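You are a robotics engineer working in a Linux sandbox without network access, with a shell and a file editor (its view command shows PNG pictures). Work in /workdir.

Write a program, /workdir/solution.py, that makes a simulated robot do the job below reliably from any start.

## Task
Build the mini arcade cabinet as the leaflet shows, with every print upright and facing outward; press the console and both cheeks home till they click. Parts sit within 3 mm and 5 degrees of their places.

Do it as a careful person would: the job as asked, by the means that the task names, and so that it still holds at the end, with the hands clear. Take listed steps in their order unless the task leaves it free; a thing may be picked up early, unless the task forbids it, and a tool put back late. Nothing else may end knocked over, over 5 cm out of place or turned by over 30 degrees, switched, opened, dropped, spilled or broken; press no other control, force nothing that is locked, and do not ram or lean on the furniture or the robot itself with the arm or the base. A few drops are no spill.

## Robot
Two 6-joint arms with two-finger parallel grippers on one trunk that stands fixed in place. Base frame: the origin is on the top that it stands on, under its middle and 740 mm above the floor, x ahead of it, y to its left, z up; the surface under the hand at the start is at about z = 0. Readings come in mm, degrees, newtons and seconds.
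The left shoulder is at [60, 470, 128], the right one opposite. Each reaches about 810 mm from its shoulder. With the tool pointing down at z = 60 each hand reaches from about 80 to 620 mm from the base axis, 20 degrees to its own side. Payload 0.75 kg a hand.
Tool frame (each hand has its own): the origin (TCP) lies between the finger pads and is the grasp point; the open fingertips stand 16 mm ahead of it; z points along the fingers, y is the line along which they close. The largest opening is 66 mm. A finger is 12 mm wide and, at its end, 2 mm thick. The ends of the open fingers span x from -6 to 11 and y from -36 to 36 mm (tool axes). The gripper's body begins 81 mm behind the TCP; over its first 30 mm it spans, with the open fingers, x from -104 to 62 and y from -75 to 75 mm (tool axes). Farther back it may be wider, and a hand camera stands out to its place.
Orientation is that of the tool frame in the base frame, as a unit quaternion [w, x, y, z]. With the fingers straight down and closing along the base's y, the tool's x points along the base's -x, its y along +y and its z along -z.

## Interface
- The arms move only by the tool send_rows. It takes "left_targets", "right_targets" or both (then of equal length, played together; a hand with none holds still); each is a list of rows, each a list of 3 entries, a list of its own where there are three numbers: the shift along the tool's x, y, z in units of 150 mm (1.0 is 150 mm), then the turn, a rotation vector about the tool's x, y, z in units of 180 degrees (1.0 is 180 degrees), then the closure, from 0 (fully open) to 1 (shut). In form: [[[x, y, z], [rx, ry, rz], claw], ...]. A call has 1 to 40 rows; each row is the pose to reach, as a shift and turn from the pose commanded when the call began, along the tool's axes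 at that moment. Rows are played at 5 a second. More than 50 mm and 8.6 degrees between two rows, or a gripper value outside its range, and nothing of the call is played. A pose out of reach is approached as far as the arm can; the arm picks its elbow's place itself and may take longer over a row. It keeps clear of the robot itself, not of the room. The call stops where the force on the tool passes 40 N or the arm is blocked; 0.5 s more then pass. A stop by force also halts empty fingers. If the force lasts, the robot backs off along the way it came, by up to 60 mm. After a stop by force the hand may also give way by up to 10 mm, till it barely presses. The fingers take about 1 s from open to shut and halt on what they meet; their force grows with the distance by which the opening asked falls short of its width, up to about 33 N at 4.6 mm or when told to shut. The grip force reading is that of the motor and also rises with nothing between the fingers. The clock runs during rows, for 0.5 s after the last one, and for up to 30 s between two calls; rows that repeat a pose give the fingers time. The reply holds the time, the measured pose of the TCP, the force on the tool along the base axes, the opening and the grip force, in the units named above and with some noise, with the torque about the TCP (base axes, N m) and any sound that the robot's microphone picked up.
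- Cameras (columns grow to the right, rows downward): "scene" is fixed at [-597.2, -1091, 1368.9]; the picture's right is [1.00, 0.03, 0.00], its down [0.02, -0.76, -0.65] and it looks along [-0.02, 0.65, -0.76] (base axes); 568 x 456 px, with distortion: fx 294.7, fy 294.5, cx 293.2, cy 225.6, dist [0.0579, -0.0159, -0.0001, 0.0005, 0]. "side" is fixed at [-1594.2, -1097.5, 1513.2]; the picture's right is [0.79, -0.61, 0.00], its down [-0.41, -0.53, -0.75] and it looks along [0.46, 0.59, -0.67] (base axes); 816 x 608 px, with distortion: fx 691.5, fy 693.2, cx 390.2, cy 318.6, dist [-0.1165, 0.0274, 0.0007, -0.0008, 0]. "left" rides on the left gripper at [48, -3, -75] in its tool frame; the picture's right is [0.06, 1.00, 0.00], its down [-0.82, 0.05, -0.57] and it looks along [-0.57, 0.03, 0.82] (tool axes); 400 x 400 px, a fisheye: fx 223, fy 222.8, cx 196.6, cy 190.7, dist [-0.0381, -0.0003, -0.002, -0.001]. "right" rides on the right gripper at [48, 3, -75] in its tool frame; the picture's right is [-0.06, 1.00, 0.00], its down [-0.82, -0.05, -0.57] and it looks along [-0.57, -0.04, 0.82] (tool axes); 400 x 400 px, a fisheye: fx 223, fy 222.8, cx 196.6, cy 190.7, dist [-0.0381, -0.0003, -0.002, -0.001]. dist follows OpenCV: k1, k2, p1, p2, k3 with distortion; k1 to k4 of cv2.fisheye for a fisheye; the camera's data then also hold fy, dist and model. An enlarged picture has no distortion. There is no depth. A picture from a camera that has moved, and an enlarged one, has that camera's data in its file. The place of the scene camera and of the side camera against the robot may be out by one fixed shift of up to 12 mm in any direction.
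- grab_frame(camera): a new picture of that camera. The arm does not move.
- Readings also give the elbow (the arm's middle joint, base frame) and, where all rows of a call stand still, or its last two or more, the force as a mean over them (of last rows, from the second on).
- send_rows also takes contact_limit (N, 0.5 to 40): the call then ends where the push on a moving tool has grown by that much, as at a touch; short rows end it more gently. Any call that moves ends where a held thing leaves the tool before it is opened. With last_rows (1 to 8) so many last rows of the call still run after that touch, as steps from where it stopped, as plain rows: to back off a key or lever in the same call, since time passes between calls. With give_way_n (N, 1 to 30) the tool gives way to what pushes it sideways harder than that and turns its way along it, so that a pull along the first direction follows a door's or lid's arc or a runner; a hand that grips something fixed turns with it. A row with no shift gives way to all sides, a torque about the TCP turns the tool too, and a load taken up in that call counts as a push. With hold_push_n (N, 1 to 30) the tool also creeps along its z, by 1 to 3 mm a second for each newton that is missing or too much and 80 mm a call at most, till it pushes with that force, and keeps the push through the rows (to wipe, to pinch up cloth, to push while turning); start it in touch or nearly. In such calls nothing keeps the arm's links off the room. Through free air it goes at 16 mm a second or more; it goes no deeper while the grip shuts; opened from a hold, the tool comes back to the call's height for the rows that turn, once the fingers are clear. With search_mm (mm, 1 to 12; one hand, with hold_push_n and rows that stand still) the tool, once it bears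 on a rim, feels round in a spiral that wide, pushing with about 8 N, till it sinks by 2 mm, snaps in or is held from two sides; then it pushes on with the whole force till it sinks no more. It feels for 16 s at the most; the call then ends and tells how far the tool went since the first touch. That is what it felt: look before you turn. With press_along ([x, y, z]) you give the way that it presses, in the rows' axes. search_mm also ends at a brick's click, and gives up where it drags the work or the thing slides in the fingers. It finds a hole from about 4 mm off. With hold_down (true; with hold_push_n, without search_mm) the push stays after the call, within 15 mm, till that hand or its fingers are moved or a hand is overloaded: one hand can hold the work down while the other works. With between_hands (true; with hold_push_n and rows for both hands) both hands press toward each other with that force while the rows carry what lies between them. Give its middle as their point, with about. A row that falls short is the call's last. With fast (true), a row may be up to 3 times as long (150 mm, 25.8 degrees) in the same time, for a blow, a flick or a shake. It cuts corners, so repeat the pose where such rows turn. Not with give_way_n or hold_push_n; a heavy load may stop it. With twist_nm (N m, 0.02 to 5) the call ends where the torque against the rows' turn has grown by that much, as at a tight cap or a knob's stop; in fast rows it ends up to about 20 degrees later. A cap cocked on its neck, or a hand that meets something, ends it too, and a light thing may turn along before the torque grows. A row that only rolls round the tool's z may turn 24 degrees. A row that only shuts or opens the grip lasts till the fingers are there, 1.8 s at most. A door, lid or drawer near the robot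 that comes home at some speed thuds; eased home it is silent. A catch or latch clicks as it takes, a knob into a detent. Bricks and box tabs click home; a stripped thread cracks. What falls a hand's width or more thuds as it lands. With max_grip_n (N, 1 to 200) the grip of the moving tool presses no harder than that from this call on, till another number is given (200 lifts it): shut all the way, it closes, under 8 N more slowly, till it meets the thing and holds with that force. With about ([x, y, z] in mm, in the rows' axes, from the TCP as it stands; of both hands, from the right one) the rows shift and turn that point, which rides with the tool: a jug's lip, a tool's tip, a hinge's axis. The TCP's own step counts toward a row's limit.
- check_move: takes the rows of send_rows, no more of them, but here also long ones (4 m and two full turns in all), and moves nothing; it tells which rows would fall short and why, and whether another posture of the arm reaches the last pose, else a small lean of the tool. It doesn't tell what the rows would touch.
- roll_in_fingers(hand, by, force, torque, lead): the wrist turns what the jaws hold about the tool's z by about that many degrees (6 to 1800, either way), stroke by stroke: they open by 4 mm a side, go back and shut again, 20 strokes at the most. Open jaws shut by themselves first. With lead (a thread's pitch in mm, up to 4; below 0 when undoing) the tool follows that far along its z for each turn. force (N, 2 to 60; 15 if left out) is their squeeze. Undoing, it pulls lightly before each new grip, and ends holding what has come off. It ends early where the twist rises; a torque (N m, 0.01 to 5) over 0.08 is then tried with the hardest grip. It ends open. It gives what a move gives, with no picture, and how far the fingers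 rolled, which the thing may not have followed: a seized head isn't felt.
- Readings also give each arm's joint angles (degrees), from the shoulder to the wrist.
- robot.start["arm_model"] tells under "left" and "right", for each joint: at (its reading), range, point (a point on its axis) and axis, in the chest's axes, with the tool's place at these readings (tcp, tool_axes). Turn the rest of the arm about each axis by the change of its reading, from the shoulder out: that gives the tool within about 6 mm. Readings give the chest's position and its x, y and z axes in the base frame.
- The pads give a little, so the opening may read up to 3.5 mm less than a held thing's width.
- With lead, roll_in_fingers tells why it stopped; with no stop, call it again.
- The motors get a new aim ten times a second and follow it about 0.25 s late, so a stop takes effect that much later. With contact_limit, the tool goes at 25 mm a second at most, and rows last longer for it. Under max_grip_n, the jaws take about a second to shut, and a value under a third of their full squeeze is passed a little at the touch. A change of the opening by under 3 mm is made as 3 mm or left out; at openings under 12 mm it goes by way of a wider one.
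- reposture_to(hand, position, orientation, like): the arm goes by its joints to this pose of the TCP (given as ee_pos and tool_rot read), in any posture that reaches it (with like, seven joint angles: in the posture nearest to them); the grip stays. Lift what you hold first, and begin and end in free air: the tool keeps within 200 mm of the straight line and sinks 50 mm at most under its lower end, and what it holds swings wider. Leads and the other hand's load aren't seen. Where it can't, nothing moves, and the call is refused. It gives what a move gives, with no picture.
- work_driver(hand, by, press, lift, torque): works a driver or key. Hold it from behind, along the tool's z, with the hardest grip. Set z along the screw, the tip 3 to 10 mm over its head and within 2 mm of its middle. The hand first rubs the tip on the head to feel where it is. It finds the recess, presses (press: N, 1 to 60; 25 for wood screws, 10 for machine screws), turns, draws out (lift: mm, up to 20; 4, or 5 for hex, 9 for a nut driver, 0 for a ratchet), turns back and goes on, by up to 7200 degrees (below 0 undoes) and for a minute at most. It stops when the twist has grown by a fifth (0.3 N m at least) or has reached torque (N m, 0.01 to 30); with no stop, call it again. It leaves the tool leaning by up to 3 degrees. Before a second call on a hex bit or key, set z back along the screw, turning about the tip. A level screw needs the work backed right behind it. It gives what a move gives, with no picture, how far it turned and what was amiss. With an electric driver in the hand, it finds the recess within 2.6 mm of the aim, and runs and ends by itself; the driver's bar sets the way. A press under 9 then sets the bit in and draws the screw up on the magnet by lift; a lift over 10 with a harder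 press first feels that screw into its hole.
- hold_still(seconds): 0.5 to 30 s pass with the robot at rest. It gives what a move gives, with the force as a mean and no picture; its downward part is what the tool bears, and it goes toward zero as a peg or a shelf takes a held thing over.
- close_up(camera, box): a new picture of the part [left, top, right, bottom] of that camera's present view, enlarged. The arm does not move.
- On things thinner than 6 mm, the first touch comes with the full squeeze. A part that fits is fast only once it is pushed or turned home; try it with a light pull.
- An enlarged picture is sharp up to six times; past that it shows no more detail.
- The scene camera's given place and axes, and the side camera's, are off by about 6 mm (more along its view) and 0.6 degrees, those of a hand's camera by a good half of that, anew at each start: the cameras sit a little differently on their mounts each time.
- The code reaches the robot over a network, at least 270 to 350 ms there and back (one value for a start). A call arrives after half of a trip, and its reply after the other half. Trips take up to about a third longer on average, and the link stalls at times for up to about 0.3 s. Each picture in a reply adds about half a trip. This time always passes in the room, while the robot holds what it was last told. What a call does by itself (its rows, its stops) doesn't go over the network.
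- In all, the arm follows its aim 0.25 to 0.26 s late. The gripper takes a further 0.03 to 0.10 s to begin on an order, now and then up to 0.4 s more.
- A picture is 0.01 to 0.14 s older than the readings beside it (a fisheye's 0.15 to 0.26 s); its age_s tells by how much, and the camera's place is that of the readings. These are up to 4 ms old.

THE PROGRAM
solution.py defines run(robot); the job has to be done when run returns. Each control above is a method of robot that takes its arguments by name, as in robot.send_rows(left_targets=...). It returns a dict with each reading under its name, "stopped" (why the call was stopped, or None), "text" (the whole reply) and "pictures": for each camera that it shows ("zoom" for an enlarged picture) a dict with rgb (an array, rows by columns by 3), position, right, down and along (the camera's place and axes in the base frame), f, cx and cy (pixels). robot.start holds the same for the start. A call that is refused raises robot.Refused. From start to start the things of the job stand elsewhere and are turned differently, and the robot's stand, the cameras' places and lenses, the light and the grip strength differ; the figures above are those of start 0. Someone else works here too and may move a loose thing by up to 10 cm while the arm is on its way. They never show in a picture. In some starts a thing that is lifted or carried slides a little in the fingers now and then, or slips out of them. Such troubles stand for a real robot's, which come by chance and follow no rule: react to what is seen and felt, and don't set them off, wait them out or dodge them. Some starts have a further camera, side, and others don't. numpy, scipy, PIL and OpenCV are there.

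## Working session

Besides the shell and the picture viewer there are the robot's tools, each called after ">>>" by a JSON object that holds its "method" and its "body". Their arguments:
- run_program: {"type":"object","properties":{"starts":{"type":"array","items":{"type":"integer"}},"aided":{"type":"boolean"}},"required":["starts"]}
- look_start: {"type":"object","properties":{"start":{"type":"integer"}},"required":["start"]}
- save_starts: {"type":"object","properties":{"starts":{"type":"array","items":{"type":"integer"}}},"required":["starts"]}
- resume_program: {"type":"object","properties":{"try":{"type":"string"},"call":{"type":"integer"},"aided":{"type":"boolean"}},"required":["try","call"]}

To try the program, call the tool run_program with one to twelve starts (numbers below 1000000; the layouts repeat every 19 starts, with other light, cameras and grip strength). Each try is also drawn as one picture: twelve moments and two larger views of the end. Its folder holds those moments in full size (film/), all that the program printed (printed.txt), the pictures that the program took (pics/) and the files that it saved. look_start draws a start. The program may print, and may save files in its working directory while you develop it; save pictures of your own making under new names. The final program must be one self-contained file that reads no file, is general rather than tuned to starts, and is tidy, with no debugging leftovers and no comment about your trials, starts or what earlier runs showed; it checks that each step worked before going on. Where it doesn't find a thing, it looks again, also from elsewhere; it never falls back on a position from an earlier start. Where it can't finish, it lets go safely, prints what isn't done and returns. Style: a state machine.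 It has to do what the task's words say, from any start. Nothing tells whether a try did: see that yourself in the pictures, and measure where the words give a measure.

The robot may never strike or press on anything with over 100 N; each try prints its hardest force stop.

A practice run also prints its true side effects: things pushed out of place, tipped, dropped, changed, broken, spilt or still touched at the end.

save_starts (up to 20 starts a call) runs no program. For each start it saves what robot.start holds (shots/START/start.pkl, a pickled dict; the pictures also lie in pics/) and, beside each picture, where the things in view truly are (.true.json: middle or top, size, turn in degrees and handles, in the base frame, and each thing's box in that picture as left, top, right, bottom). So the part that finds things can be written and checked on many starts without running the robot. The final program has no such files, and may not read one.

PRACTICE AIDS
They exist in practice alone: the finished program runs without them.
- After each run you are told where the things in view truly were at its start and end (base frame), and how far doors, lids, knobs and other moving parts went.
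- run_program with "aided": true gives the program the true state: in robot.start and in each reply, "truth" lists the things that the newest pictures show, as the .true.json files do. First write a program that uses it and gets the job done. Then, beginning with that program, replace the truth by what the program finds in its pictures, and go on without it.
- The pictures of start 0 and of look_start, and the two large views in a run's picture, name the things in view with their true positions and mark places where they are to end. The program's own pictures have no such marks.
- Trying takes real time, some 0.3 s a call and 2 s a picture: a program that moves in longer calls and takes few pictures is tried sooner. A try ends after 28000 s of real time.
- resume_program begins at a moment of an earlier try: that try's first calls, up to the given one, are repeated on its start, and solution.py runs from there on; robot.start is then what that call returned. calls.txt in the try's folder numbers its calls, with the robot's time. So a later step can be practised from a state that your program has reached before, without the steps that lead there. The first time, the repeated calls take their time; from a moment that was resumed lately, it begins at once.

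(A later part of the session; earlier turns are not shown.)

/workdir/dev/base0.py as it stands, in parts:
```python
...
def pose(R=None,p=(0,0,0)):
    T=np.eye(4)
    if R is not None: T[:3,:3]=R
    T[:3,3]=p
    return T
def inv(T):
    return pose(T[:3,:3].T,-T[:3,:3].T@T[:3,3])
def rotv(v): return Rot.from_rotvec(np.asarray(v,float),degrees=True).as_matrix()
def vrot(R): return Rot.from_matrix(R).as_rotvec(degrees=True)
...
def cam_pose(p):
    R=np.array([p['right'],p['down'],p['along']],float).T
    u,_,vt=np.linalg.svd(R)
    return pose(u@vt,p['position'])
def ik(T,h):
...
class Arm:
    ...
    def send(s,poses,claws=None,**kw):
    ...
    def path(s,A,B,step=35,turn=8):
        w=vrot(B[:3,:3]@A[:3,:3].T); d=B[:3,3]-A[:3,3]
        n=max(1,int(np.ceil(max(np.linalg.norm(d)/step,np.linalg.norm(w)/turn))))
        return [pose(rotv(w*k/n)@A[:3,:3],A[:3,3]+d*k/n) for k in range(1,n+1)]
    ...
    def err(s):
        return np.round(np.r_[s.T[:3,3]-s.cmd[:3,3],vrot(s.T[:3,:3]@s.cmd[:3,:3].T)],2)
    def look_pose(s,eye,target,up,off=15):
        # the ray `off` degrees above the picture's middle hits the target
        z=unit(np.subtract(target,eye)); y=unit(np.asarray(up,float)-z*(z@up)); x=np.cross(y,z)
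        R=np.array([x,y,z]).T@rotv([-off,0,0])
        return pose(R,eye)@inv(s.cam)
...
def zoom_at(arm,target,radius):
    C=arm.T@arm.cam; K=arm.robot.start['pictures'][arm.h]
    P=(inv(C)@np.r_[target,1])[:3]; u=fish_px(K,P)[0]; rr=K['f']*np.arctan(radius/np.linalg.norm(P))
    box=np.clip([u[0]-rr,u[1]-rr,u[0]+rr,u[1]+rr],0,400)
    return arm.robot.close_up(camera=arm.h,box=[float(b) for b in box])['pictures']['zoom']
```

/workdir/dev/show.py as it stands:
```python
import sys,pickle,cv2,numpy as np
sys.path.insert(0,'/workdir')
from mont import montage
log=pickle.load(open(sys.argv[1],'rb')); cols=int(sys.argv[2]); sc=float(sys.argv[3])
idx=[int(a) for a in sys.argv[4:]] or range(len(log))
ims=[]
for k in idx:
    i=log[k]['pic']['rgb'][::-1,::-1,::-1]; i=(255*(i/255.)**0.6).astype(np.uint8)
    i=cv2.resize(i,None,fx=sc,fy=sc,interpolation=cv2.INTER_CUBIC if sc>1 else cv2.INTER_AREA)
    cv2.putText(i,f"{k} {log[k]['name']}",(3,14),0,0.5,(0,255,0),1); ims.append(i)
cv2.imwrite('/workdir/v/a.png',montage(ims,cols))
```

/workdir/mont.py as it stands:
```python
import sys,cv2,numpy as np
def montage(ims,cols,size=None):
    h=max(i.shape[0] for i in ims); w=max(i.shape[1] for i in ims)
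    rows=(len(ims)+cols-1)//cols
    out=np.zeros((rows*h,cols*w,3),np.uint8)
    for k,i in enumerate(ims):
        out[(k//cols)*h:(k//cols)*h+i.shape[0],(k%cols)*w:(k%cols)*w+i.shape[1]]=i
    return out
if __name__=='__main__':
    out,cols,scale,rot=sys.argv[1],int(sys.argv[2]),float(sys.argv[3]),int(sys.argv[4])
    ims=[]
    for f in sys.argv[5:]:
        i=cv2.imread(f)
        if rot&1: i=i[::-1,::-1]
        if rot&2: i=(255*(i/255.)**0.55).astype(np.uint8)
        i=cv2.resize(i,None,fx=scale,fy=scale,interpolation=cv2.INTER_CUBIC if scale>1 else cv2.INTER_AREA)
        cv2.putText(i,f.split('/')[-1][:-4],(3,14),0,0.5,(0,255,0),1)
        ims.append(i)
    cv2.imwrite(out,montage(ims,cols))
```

View /workdir/v/b.png

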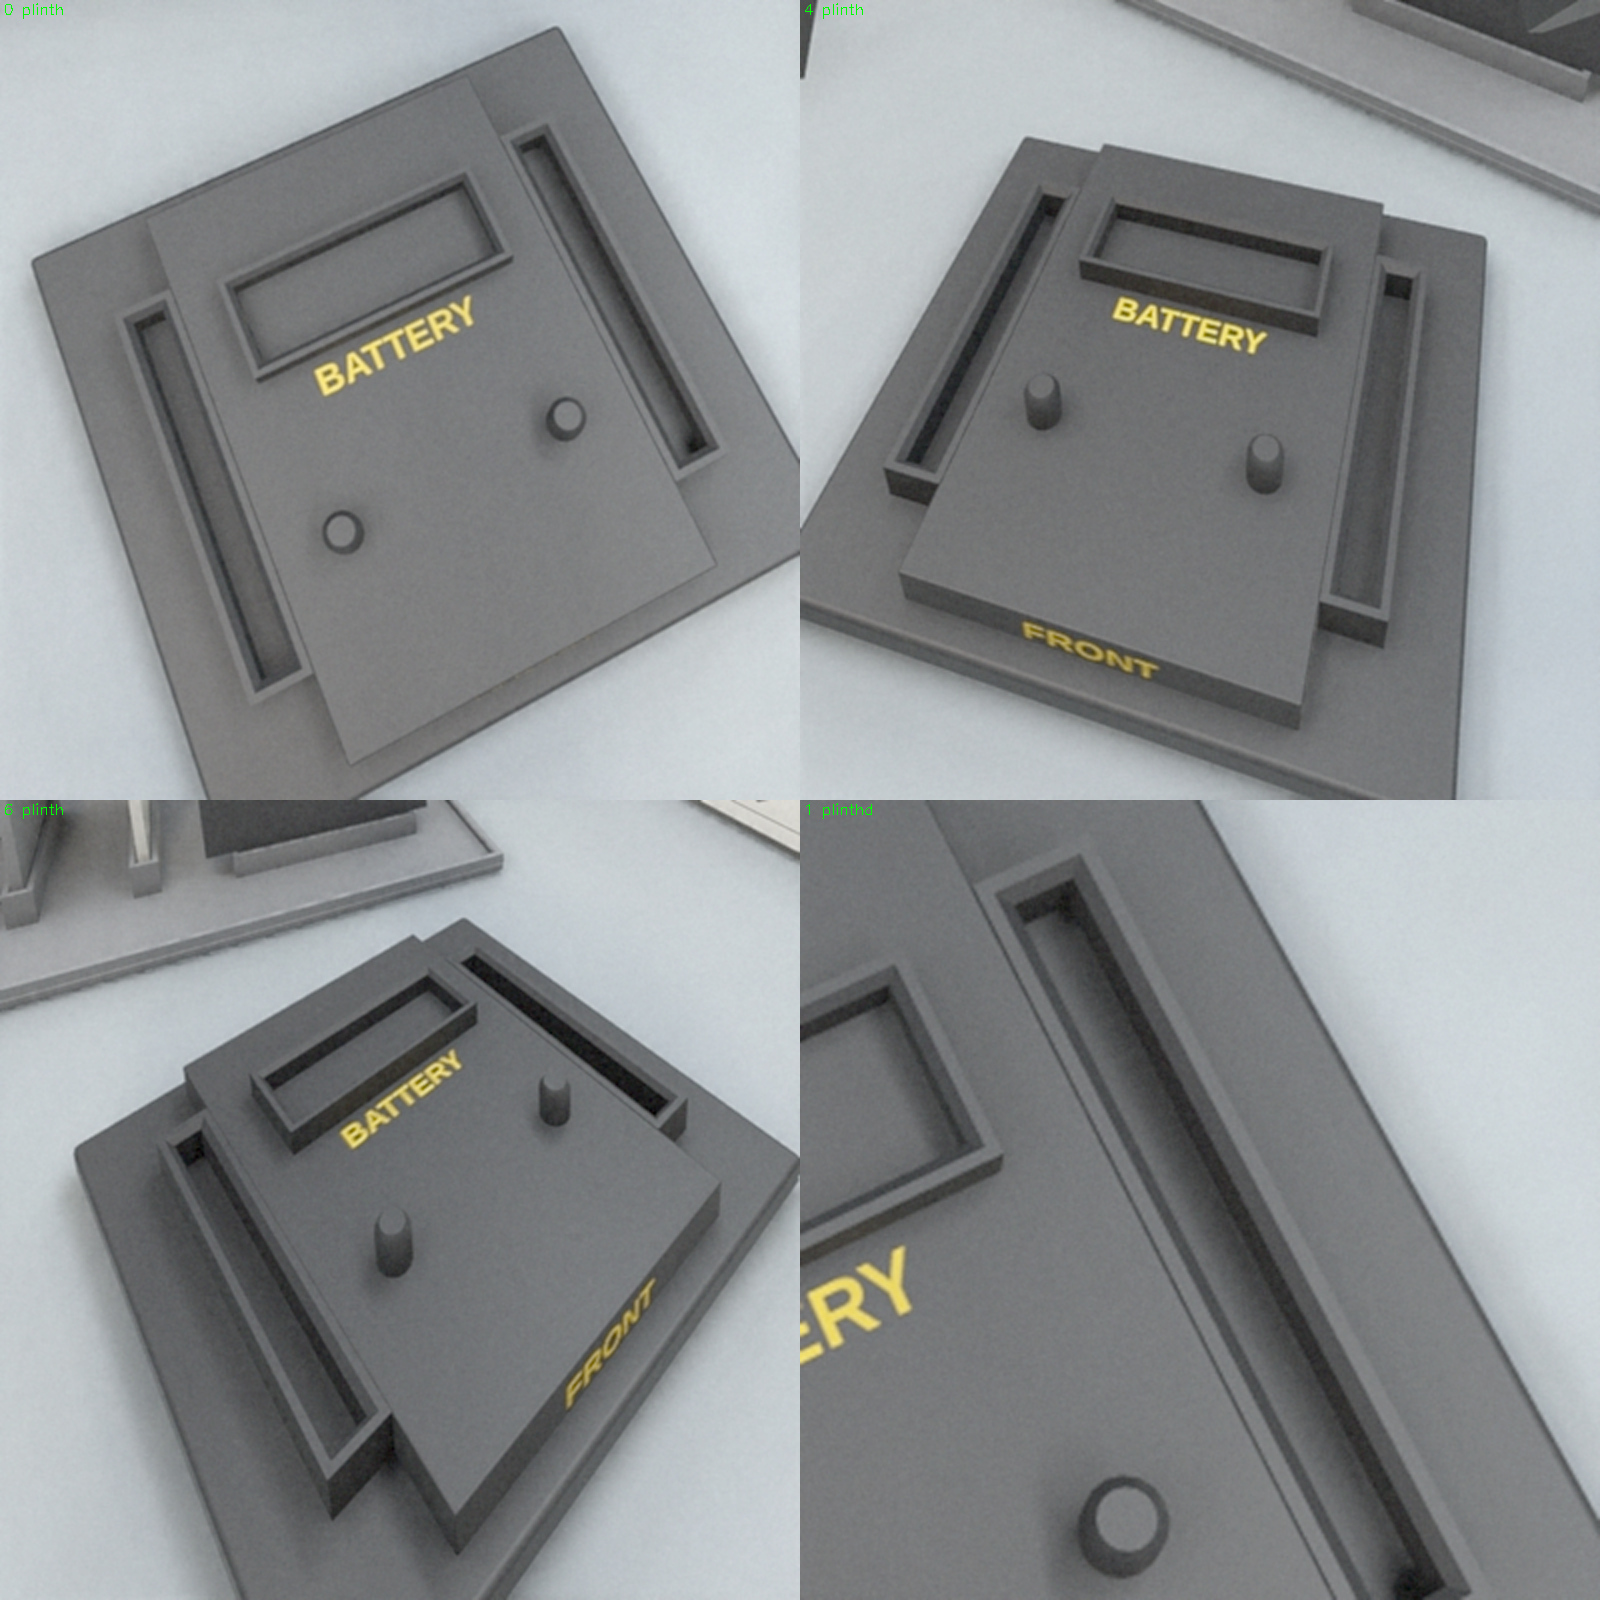

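View /workdir/v/a.png

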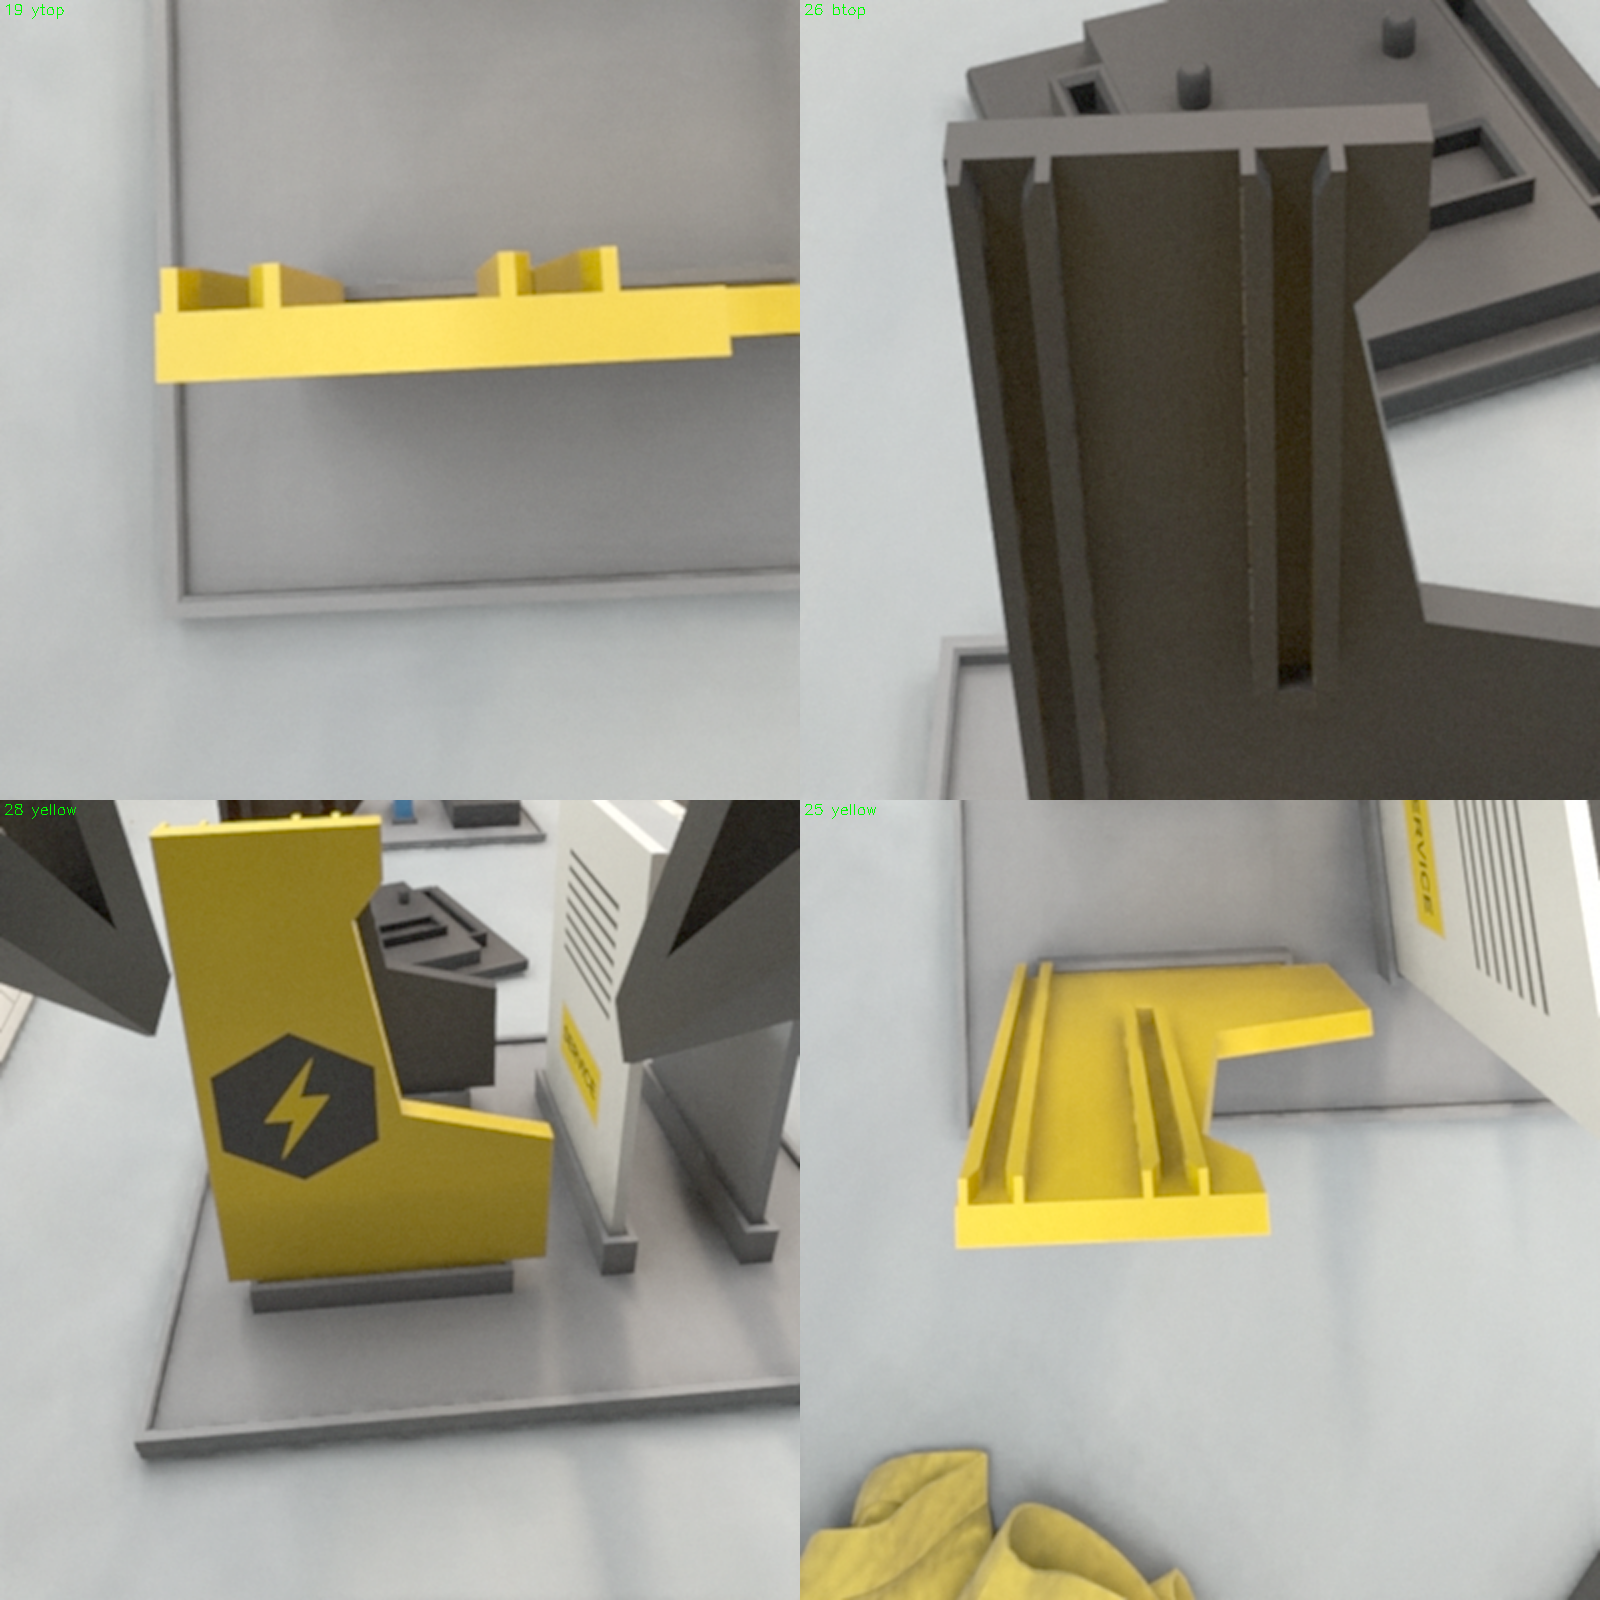

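```bash
cd /workdir; cat > dev/ba.py <<'E'
import sys; sys.path.insert(0,'/workdir/dev')
from base0 import *
from scipy.optimize import least_squares
np.set_printoptions(suppress=True,precision=2,linewidth=150)
def ba(log,obs,params,O,sc=2,w=(.02,.05)):
    names=list(params); views=list(obs)
    def res(x):
        env=dict(zip(names,x)); out=[]
        for j,k in enumerate(views):
            p=log[k]['pic']; d=x[len(names)+6*j:][:6]; C=cam_pose(p); C=pose(rotv(d[3:])@C[:3,:3],C[:3,3]+d[:3]); M=inv(C)@O
            off,pts=obs[k]; h,wd=p['rgb'].shape[:2]
            for e,u,v in pts:
                P=M[:3,:3]@np.array(eval(e,{},env),float)+M[:3,3]
                out+=[p['cx']+p['f']*P[0]/P[2]-(wd-.5-(u-off[0])/sc),p['cy']+p['f']*P[1]/P[2]-(h-.5-(v-off[1])/sc)]
            out+=list(d[:3]*w[0])+list(d[3:]*w[1])
        return np.array(out+list(0.003*(x[:len(names)]-list(params.values()))))
    r=least_squares(res,np.r_[list(params.values()),np.zeros(6*len(views))],loss='soft_l1')
    print({n:round(float(v),2) for n,v in zip(names,r.x)},'rms',np.sqrt(np.mean(r.fun**2)).round(2),'max',abs(r.fun).max().round(1))
    print(r.x[len(names):].reshape(-1,6))
    return r.x[len(names):].reshape(-1,6)
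def P(s):
    return [(t.split()[0],float(t.split()[1]),float(t.split()[2])) for t in s.split(';') if t.strip()]
E
cat > /tmp/a.py <<'E'
import sys; sys.path.insert(0,'/workdir/dev')
from ba import *
log=pickle.load(open('runs/003_start5/survey1.pkl','rb'))
obs={0:((0,0),P("-66,62,zb 30 260;66,62,zb 558 25;-dx,dy1,zd 148 220;dx,dy1,zd 467 79;dx,dy0,zd 717 565;-dx,dy0,zd 352 765;-bx,by1,zy 220 283;bx,by1,zy 467 171;bx,by0,zy 513 252;-bx,by0,zy 255 376;-sx,sy1,zs 113 316;-sx,sy0,zs 250 706;sx,sy1,zs 553 114;sx,sy0,zs 729 457;-cx1,cy1,zs 123 319;-cx0,cy1,zs 166 299;-cx1,cy0,zs 256 694;-cx0,cy0,zs 303 670;cx1,cy1,zs 548 123;cx0,cy1,zs 509 140;cx1,cy0,zs 719 452;cx0,cy0,zs 680 472;-px,py,30 342 529;px,py,30 568 412")),
4:((800,0),P("-66,62,zb 1026 136;66,62,zb 1487 237;-dx,dy1,zd 1104 144;dx,dy1,zd 1384 204;dx,dy0,zd 1301 704;-dx,dy0,zd 899 571;dx,dy0,zb 1298 729;-dx,dy0,zb 906 597;-bx,by1,zy 1112 196;bx,by1,zy 1333 245;bx,by0,zy 1318 318;-bx,by0,zy 1079 260;bx,by0,zd 1317 336;-bx,by0,zd 1081 278;-sx,sy0,zs 884 468;-sx,sy1,zs 1036 183;sx,sy0,zs 1389 622;sx,sy1,zs 1427 265;sx,sy0,zb 1385 647;-cx1,cy0,zs 895 464;-cx1,cy1,zs 1041 188;cx1,cy0,zs 1381 613;cx1,cy1,zs 1420 268;-px,py,30 1041 383;px,py,30 1265 445")),
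6:((0,800),P("-66,62,zb 73 1148;66,62,zb 463 918;66,-62,zb 803 1160;-dx,dy1,zd 183 1069;dx,dy1,zd 413 935;dx,dy0,zd 720 1183;-dx,dy0,zd 455 1517;-dx,dy0,zb 458 1553;dx,dy0,zb 718 1213;-bx,by1,zy 250 1076;bx,by1,zy 432 967;bx,by0,zy 476 1004;-bx,by0,zy 292 1133;-bx,by0,zd 294 1154;-sx,sy0,zs 327 1482;-sx,sy0,zb 333 1519;-sx,sy1,zs 157 1138;sx,sy0,zs 687 1101;-cx1,cy0,zs 333 1462;-cx1,cy1,zs 167 1140;-cx0,cy0,zs 381 1414;-cx0,cy1,zs 202 1119;-px,py,30 392 1217;px,py,30 554 1079"))}
ba(log,obs,dict(zb=8,zd=18,zs=18,zy=24,dx=41,dy0=-50,dy1=50,bx=28,by0=15,by1=35,sx=52,sy0=-40,sy1=40,cx0=42,cx1=50,cy0=-38,cy1=38,px=25,py=-10),pose(rotv([0,0,18]),(236,5,0)))
obs={19:((0,0),P("0,48,150 156 313;0,yt,150 725 287;-t,yt,150 731 355;-t,48,150 156 382;4,a0,150 161 268;4,a1,150 178 268;4,a2,150 262 264;4,a3,150 279 263;4,b0,150 498 252;4,b1,150 514 251;4,b2,150 599 247;4,b3,150 616 246;4,a2s,zf 249 265;4,b1s,zf 528 251;4,b2s,zf 578 249")),
28:((0,800),P("-t,48,150 151 837;-t,yt,150 381 825;0,yt,150 379 816;-t,yt,z1 382 886;-t,y2,z2 352 922;-t,y3,z3 402 1113;0,y3,z3 400 1099;-t,-48,z4 553 1137;0,-48,z4 550 1123;-t,-48,z0 546 1256;-t,48,z0 229 1281;-t,hy,hz+hr 289 1033;-t,hy,hz-hr 305 1179;-t,hy+hw,hz+hr/2 211 1075;-t,hy-hw,hz+hr/2 375 1067;-t,hy-hw,hz-hr/2 379 1140;-t,hy+hw,hz-hr/2 222 1149")),
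25:((800,800),P("-t,48,150 956 1248;-t,yt,150 1270 1234;0,yt,150 1265 1192;0,48,150 955 1206;0,yt,z1 1252 1155;0,y2,z2 1203 1135;0,y3,z3 1213 1033;-t,y3,z3 1216 1059;0,-48,z4 1369 1009;-t,-48,z4 1373 1034;0,-48,z0 1329 965;4,a0,150 960 1179;4,a3,150 1023 1176;4,b0,150 1142 1170;4,b3,150 1208 1168;4,c1,zc 1136 1009;4,c2,zc 1153 1008;4,c0,zc 1127 1009;4,c3,zc 1161 1008;4,a3,zr 1051 962;4,a2s,zr 1042 962;4,a1s,zr 1026 963"))}
ba(log,obs,dict(t=6,yt=-4,a0=47.5,a1=46,a2=39,a3=37,b0=17,b1=16,b2=8,b3=6,a2s=40,a1s=45,b1s=14,b2s=9,zf=144,z1=134,y2=4,z2=124,y3=-4,z3=64,z4=54,z0=10,hy=24,hz=60,hr=25,hw=22,c0=10,c1=8,c2=3,c3=0,zc=60,zr=10),pose(rotv([0,0,-90]),(243,239,5)))
E
python3 /tmp/a.py;  python3 dev/show.py runs/003_start5/survey1.pkl 2 2 8 11 13 14
```

```text
{'zb': 10.29, 'zd': 19.59, 'zs': 19.53, 'zy': 26.19, 'dx': 38.82, 'dy0': -55.41, 'dy1': 56.56, 'bx': 28.88, 'by0': 14.64, 'by1': 35.09, 'sx': 51.81, 'sy0': -38.87, 'sy1': 40.25, 'cx0': 40.74, 'cx1': 50.06, 'cy0': -37.58, 'cy1': 38.78, 'px': 24.2, 'py': -19.01} rms 0.54 max 2.2
[[ 0.61  2.36  3.29  1.09  0.47 -1.93]
 [ 3.72  1.29  3.85  0.76  1.93 -2.58]
 [-1.28 -1.72  3.86  2.08  1.64 -2.39]]
{'t': 5.97, 'yt': -3.66, 'a0': 47.37, 'a1': 45.85, 'a2': 38.13, 'a3': 36.58, 'b0': 16.58, 'b1': 15.1, 'b2': 7.38, 'b3': 5.79, 'a2s': 39.44, 'a1s': 44.36, 'b1s': 13.81, 'b2s': 9.24, 'zf': 148.96, 'z1': 135.36, 'y2': 4.07, 'z2': 126.4, 'y3': -5.68, 'z3': 68.57, 'z4': 56.41, 'z0': 10.9, 'hy': 22.13, 'hz': 72.22, 'hr': 24.16, 'hw': 21.39, 'c0': 15.3, 'c1': 12.99, 'c2': 8.62, 'c3': 6.56, 'zc': 60.92, 'zr': 8.96} rms 0.26 max 1.0
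[[-2.39  5.43  8.91 -0.14 -2.37 -2.68]
 [ 2.02  9.5   2.33  1.83 -1.43 -3.08]
 [ 1.93 -0.35  9.71  1.31 -0.83 -2.63]]
```

View /workdir/v/a.png

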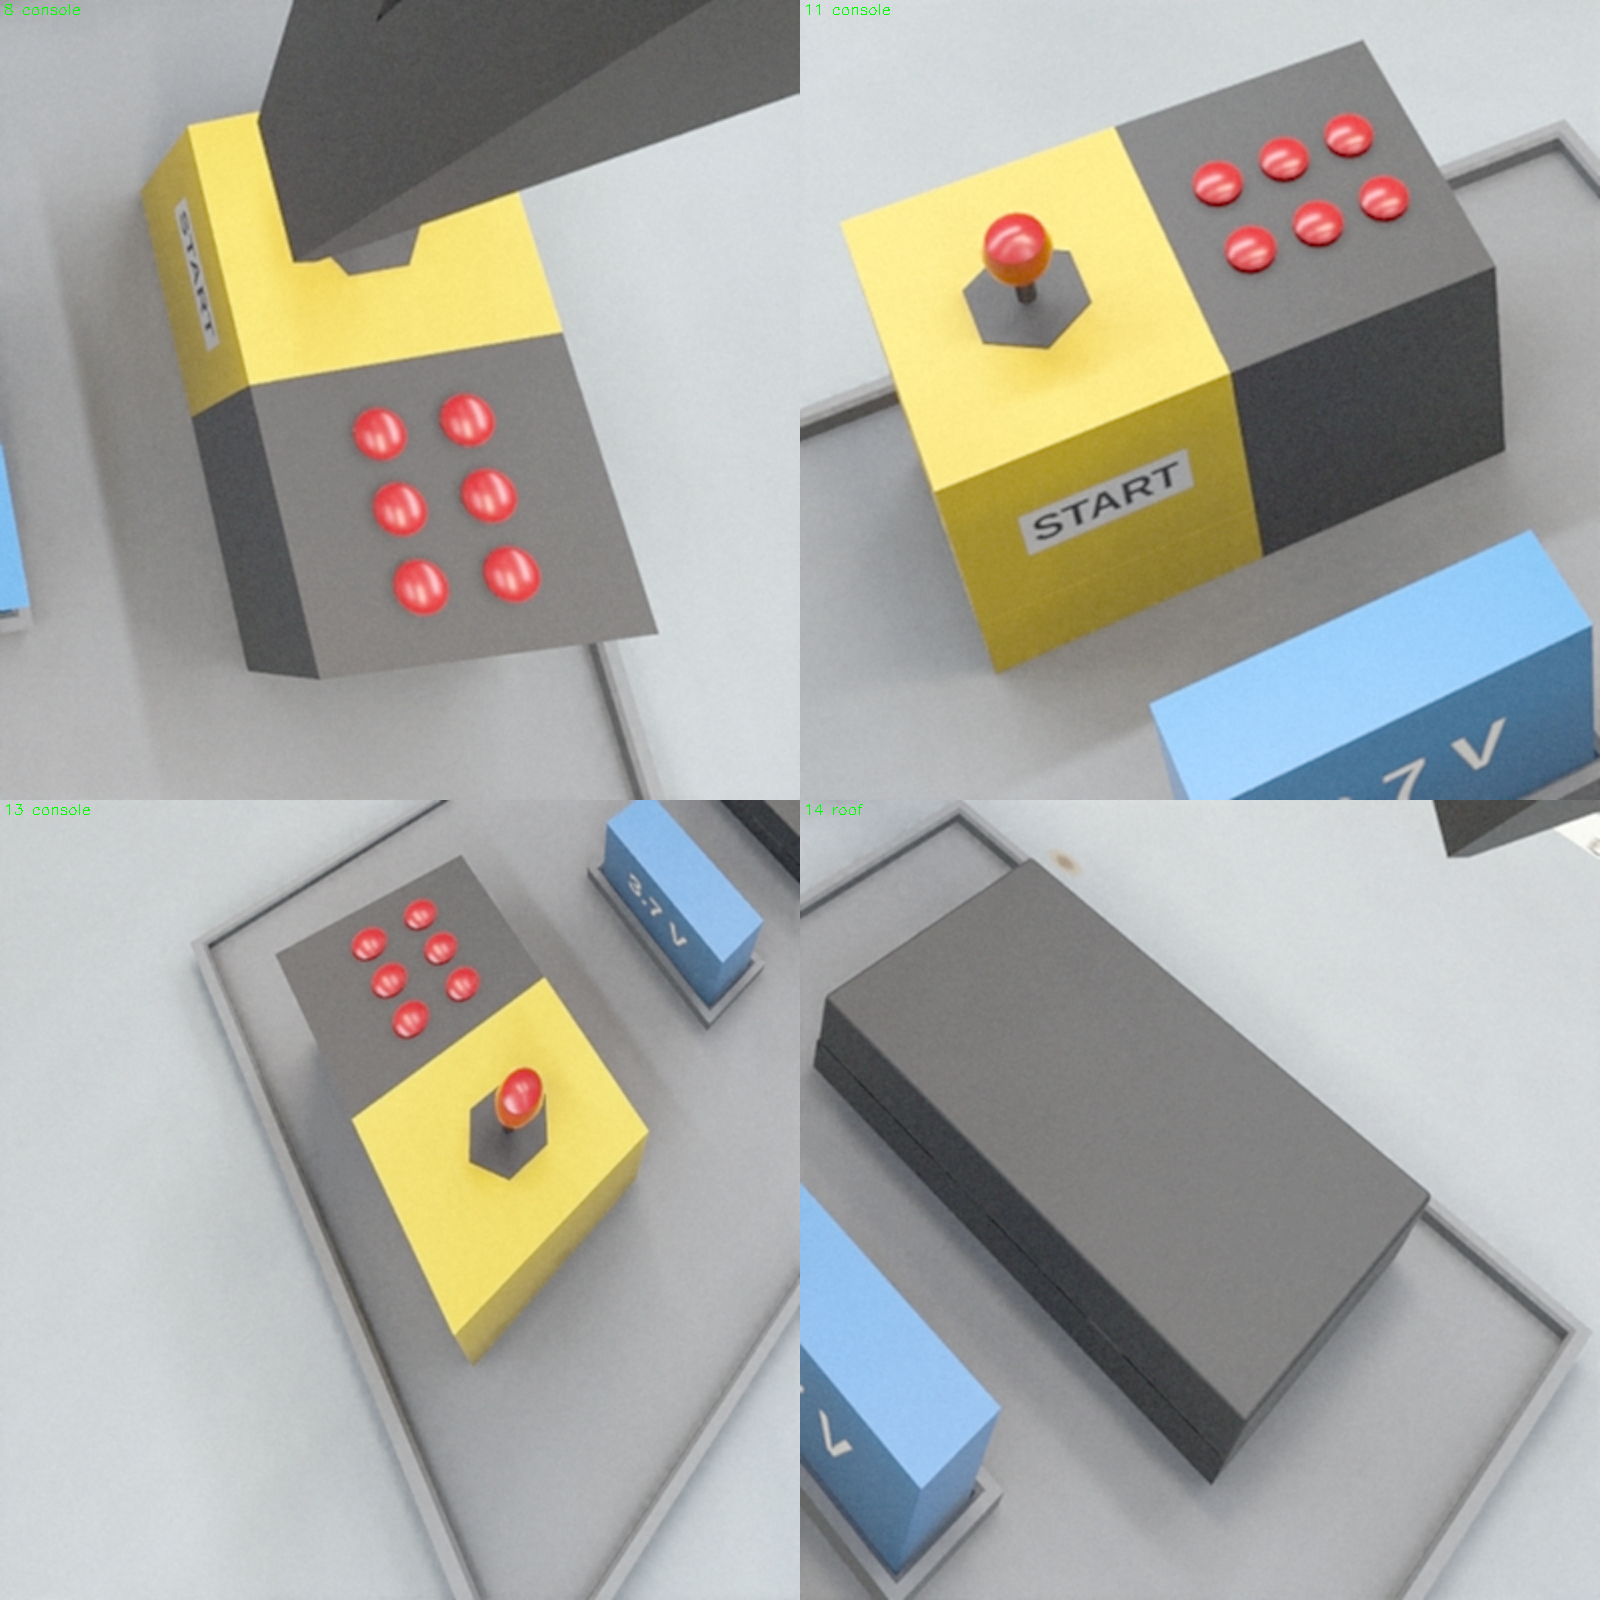

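```bash
cd /workdir; cat >> dev/base0.py <<'E'
def fk(q,h):
    s=1 if h=='right' else -1
    A=rotv([0,0,s*q[0]])@rotv([0,q[1]+11.23,0]); p=np.array([60,-470*s,128.])+305.9*A[:,2]
    A=A@rotv([0,q[3]-11.23,0]); p=p+300*A[:,2]
    A=A@rotv([0,0,s*q[4]])@rotv([0,q[5],0])@rotv([0,0,s*q[6]])
    return pose(A,p+199.8*A[:,2])
def go_joint(a,T,lift=0,hold=3):
    q0,_=ik(a.cmd,a.h); q1,_=ik(T,a.h)
    ts=np.linspace(0,1,201); ps=[]; last=a.cmd; prev=None
    for t in ts[1:]:
        P=fk(q0+(q1-q0)*t,a.h)
        if np.linalg.norm(P[:3,3]-last[:3,3])>35 or np.linalg.norm(vrot(P[:3,:3]@last[:3,:3].T))>8.3:
            ps.append(prev); last=prev
        prev=P
    ps+=[T]*(1+hold)
    for i in range(0,len(ps),40): r=a.send(ps[i:i+40])
    return r
def ok(T,h):
    q,d=ik(T,h)
    if q is None or d>598 or q[5]>123 or q[5]<12 or abs(q[6])>170 or abs(q[4])>170 or q[1]>68: return False
    return -305.9*np.sin(np.radians(q[1]+11.23))*np.sin(np.radians(q[0]))<50 or h=='right'
E
cat > dev/e2.py <<'E'
def run(robot):
    np.set_printoptions(suppress=True,precision=2,linewidth=150)
    L=Arm(robot,'left'); R=Arm(robot,'right'); log=[]
    D=np.diag([-1.,1,-1])
    def shot(a,name,p):
        r=a.last
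        log.append(dict(name=name,hand=a.h,pic=p,T=a.T,q=r[a.h+'_joint angles'],r={k:v for k,v in r.items() if k!='pictures'}))
    def view(a,eye,up,shots,off=18):
        T=a.look_pose(eye,shots[0][1],up,off)
        if not ok(T,a.h): print('skip',eye,ik(T,a.h)); return
        go_joint(a,T); print(a.h,eye,a.err(),a.last[a.h+'_joint angles'])
        for name,t,rad in shots: shot(a,name,zoom_at(a,t,rad))
    go_joint(L,pose(D,(300,60,250)))
    G=[('grip',(300,60,330),130),('fing',(300,60,270),55)]
    view(R,(300,-190,300),(0,0,1),G)
    shot(L,'own',robot.close_up(camera='left',box=[80,110,320,350])['pictures']['zoom'])
    L.send([L.cmd]*5,[0.7]*5); print(L.last['left_width'],L.last['left_grip_force'])
    shot(L,'own',robot.close_up(camera='left',box=[120,130,280,290])['pictures']['zoom'])
    go_joint(L,pose(rotv([0,0,45])@D,(300,60,250))); R.last=L.last
    for n,t,rad in G: shot(R,n,zoom_at(R,t,rad))
    go_joint(L,pose(rotv([0,0,90])@D,(300,60,250))); R.last=L.last
    for n,t,rad in G: shot(R,n,zoom_at(R,t,rad))
    go_joint(L,pose(rotv([0,0,-90])@D,(300,60,250))); R.last=L.last
    for n,t,rad in G: shot(R,n,zoom_at(R,t,rad))
    for c in (0.8,0.9,1,0.5,0.25,0):
        L.send([L.cmd]*3,[c]*3); print(c,L.last['left_width'],L.last['left_grip_force'],L.last['time'])
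    go_joint(L,pose(D,(380,400,280)))
    view(R,(60,70,170),(0,0,1),[('panels',(140,200,60),85)]) if 0 else 0
    view(R,(243,-30,150),(0,0,1),[('black',(243,160,80),90),('panels',(150,200,70),85)])
    view(R,(330,-10,200),(0,0,1),[('cheeks',(230,200,80),110)])
    go_joint(R,pose(D,(250,-230,200)))
    view(R,(0,-230,150),(0,0,1),[('roof',(134,-260,17),65),('console',(272,-260,35),50)])
    view(R,(50,-190,160),(0,0,1),[('roof',(134,-260,17),65)])
    go_joint(R,pose(D,(250,-100,200)))
    A=R.cmd.copy()
    for ax in range(3):
        for d in (1,2,3,4,3,2,1,0,-1,-2,0):
            B=A.copy(); B[ax,3]+=d; R.send([B]); print(ax,d,R.T[:3,3]-A[:3,3],R.err(),R.last['right_ft_force'])
    go_joint(R,pose(D,(330,-380,250)))
    view(L,(20,270,170),(0,0,1),[('panels',(140,200,60),85)])
    view(L,(0,190,190),(0,0,1),[('panels',(140,200,60),85)]) if 0 else 0
    go_joint(L,pose(D,(300,200,280)))
    view(L,(180,0,270),(0,0,1),[('roof',(134,-260,17),65),('console',(272,-260,35),50)])
    pickle.dump(log,open('survey2.pkl','wb'))
E
cat dev/base0.py dev/e2.py > solution.py
```

```text
(no output)
```

>>> {"method": "run_program", "body": {"starts": [5]}}

```text
start 5: the program ran to its end; ended at 105 s after 73 calls; force stops 0; side effects: none; picture: runs/004_start5/film.png
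truly, at the start (base frame, mm): cabinet plinth middle [236.0, 5.0, 15.0], turned 18.0 degrees; battery pack middle [204.0, -260.0, 22.0], turned -90.0 degrees; service panel middle [172.0, 200.0, 74.0], turned -90.0 degrees; screen panel middle [128.0, 200.0, 49.0], turned -90.0 degrees; marquee roof middle [134.0, -260.0, 17.0], turned -90.0 degrees; control console middle [272.0, -260.0, 37.0], turned -90.0 degrees; yellow side cheek middle [243.0, 240.0, 80.0], turned -90.0 degrees; black side cheek middle [243.0, 160.0, 80.0], turned -90.0 degrees; mini cabinet leaflet middle [537.0, -47.0, 133.0], turned -82.0 degrees; panel rack middle [200.0, 200.0, 10.0], turned -90.0 degrees; yellow t-shirt middle [349.0, 467.0, 32.0], its own corners (two of the hem, then the upper outer ends) [[344.0, 546.0, 1.0], [353.0, 474.0, 1.0], [251.0, 418.0, 1.0], [426.0, 522.0, 1.0]], the middle of its top edge [327.0, 383.0, 5.0], 20% lying open; cabinet parts tray middle [200.0, -260.0, 6.0], turned -90.0 degrees; yellow filament spool middle [630.0, 501.0, 90.0], turned -105.0 degrees; black filament spool middle [630.0, 505.0, 30.0], turned -65.0 degrees
truly, at the end (base frame, mm): cabinet plinth middle [236.0, 5.0, 15.0], turned 18.0 degrees; battery pack middle [204.0, -260.0, 22.0], turned -90.0 degrees; service panel middle [172.0, 200.0, 74.0], turned -90.0 degrees; screen panel middle [128.0, 200.0, 49.0], turned -90.0 degrees; marquee roof middle [134.0, -260.0, 17.0], turned -90.0 degrees; control console middle [272.0, -260.0, 37.0], turned -90.0 degrees; yellow side cheek middle [243.0, 240.0, 80.0], turned -90.0 degrees; black side cheek middle [243.0, 160.0, 80.0], turned -90.0 degrees; cabinet parts tray middle [200.0, -260.0, 6.0], turned -90.0 degrees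; panel rack middle [200.0, 200.0, 10.0], turned -90.0 degrees; mini cabinet leaflet middle [537.0, -47.0, 133.0], turned -82.0 degrees; mug middle [640.0, -580.0, 48.0], turned -50.0 degrees
3 -1.2  0.9] [-2.7  -1.2   0.9   0.11 -0.57 -0.11] [-4.8, -7.6, -4.3]
0 3 [ 1.7 -0.9  1.1] [-1.3  -0.9   1.1   0.11 -0.57 -0.11] [-5.2, -7.1, -4.1]
0 2 [ 1.8 -0.8  1.2] [-0.2  -0.8   1.2   0.11 -0.57 -0.11] [-2.3, -6.2, -2.9]
0 1 [ 1.8 -0.7  1.2] [ 0.8  -0.7   1.2   0.11 -0.57 -0.11] [0.1, 0.8, 1.2]
0 0 [ 1.8 -0.8  1.1] [ 1.8  -0.8   1.1   0.11 -0.57 -0.11] [1.5, 1.4, 1.4]
0 -1 [ 1.4 -0.7  1. ] [ 2.4  -0.7   1.    0.11 -0.57 -0.23] [2.0, 4.7, 2.6]
0 -2 [-0.6 -0.2  0.7] [ 1.4  -0.2   0.7   0.   -0.57 -0.23] [1.9, 5.2, 2.7]
0 0 [-0.7 -0.3  0.6] [-0.7  -0.3   0.6   0.   -0.46 -0.23] [1.5, 1.9, 1.8]
1 1 [-0.7 -0.3  0.6] [-0.7  -1.3   0.6   0.   -0.46 -0.11] [-0.8, -3.8, -1.3]
1 2 [-0.6 -0.1  0.9] [-0.6  -2.1   0.9   0.   -0.57 -0.11] [-4.2, -8.2, -3.3]
1 3 [-0.6  0.1  1. ] [-0.6  -2.9   1.    0.11 -0.57 -0.11] [-3.7, -7.4, -3.1]
1 4 [0.1 1.  0.4] [ 0.1  -3.    0.4   0.   -0.46 -0.23] [-3.1, -6.6, -3.1]
1 3 [0.1 1.1 0.5] [ 0.1  -1.9   0.5   0.   -0.57 -0.23] [-2.7, -4.0, -2.4]
1 2 [0.1 1.1 0.6] [ 0.1  -0.9   0.6   0.11 -0.57 -0.23] [0.5, -1.4, 0.3]
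1 1 [0.1 1.1 0.5] [ 0.1   0.1   0.5   0.   -0.46 -0.23] [1.5, 3.0, 1.3]
1 0 [0.  0.9 0.3] [ 0.    0.9   0.3   0.   -0.46 -0.23] [1.8, 6.0, 2.8]
1 -1 [-0.6 -0.4 -1.8] [-0.6   0.6  -1.8  -0.34 -0.34 -0.11] [2.5, 6.4, 2.7]
1 -2 [-0.4 -1.2 -2.8] [-0.4   0.8  -2.8  -0.46 -0.34  0.  ] [3.6, 7.1, 3.2]
1 0 [ 0.  -1.4 -2.7] [ 0.   -1.4  -2.7  -0.34 -0.11  0.  ] [-1.4, -2.6, -3.7]
2 1 [-0.1 -1.1 -2.1] [-0.1  -1.1  -3.1  -0.34 -0.11  0.  ] [-2.7, -4.5, -3.9]
2 2 [-0.1 -1.2 -1.9] [-0.1  -1.2  -3.9  -0.34 -0.11  0.  ] [-0.9, -2.0, -3.0]
2 3 [-0.3 -1.7 -1.2] [-0.3  -1.7  -4.2  -0.34  0.    0.  ] [-1.8, -4.3, -4.3]
2 4 [ 0.  -1.4  0.5] [ 0.   -1.4  -3.5  -0.34 -0.11  0.  ] [-2.8, -3.9, -5.4]
2 3 [ 0.  -1.3  0.8] [ 0.   -1.3  -2.2  -0.23 -0.11  0.  ] [-2.4, -4.1, -3.2]
2 2 [ 0.1 -1.2  0.9] [ 0.1  -1.2  -1.1  -0.23 -0.11  0.  ] [-0.8, -1.6, -2.2]
2 1 [ 0.  -1.2  0.9] [ 0.   -1.2  -0.1  -0.23 -0.11  0.  ] [-0.7, -1.4, -0.6]
2 0 [ 0.5 -0.6  1. ] [ 0.5  -0.6   1.   -0.11 -0.23  0.  ] [1.9, 2.3, 1.2]
2 -1 [ 0.7 -0.1  0.9] [ 0.7  -0.1   1.9   0.11 -0.34  0.  ] [1.8, 4.1, 3.5]
2 -2 [ 0.5  0.  -0.7] [ 0.5   0.    1.3   0.11 -0.34  0.  ] [2.2, 4.4, 3.6]
2 0 [ 0.4 -0.1 -0.8] [ 0.4  -0.1  -0.8   0.11 -0.34  0.  ] [0.9, 2.3, 0.2]
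skip (20, 270, 170) (array([110.38, -25.87,   0.  , 140.02, -38.13,  64.76,  93.03]), np.float64(261.90997232713653))
left (180, 0, 270) [ 1.13  1.94 -5.21  0.82 -0.36  0.22] [74.8, 21.9, 0.0, 65.1, 12.3, 67.5, -30.7]
```

```bash
cd /workdir; head -24 runs/004_start5/printed.txt; python3 dev/show.py runs/004_start5/survey2.pkl 5 0.85
```

```text
right (300, -190, 300) [ 0.54 -0.02 -1.39 -0.05  0.16  0.17] [34.4, -11.2, 0.0, 113.7, 86.0, 54.8, -101.3]
19.8 0.0
0.8 13.7 0.1 27.5
0.9 7.4 0.0 29.2
1 0.0 21.2 30.8
0.5 33.1 0.1 32.6
0.25 49.0 0.1 34.2
0 65.9 0.2 35.8
right (243, -30, 150) [-0.36 -3.04 -0.86 -0.15 -0.32  0.38] [63.5, 16.4, 0.0, 100.3, 57.6, 24.8, -75.8]
right (330, -10, 200) [-1.67 -0.55  1.5  -0.11 -0.02 -0.03] [54.5, 30.8, 0.0, 65.0, 43.2, 65.5, -76.4]
right (0, -230, 150) [ 1.81  1.71  0.36 -0.01 -0.65 -0.38] [107.4, -11.4, 0.0, 131.7, -25.8, 77.0, 126.7]
right (50, -190, 160) [ 1.23 -2.8   0.72 -0.17 -1.02  0.3 ] [92.3, -9.3, 0.0, 127.0, -16.4, 76.8, 134.2]
0 1 [-2.6 -1.8  1.2] [-3.6  -1.8   1.2   0.11 -0.57 -0.11] [-4.5, -7.8, -4.0]
0 2 [-0.5 -1.5  0.7] [-2.5  -1.5   0.7   0.11 -0.57 -0.11] [-4.8, -6.5, -4.7]
0 3 [ 0.4 -1.7  1.1] [-2.6  -1.7   1.1   0.11 -0.57 -0.11] [-3.7, -8.3, -3.1]
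0 4 [ 1.3 -1.2  0.9] [-2.7  -1.2   0.9   0.11 -0.57 -0.11] [-4.8, -7.6, -4.3]
0 3 [ 1.7 -0.9  1.1] [-1.3  -0.9   1.1   0.11 -0.57 -0.11] [-5.2, -7.1, -4.1]
0 2 [ 1.8 -0.8  1.2] [-0.2  -0.8   1.2   0.11 -0.57 -0.11] [-2.3, -6.2, -2.9]
0 1 [ 1.8 -0.7  1.2] [ 0.8  -0.7   1.2   0.11 -0.57 -0.11] [0.1, 0.8, 1.2]
0 0 [ 1.8 -0.8  1.1] [ 1.8  -0.8   1.1   0.11 -0.57 -0.11] [1.5, 1.4, 1.4]
0 -1 [ 1.4 -0.7  1. ] [ 2.4  -0.7   1.    0.11 -0.57 -0.23] [2.0, 4.7, 2.6]
0 -2 [-0.6 -0.2  0.7] [ 1.4  -0.2   0.7   0.   -0.57 -0.23] [1.9, 5.2, 2.7]
0 0 [-0.7 -0.3  0.6] [-0.7  -0.3   0.6   0.   -0.46 -0.23] [1.5, 1.9, 1.8]
1 1 [-0.7 -0.3  0.6] [-0.7  -1.3   0.6   0.   -0.46 -0.11] [-0.8, -3.8, -1.3]
```

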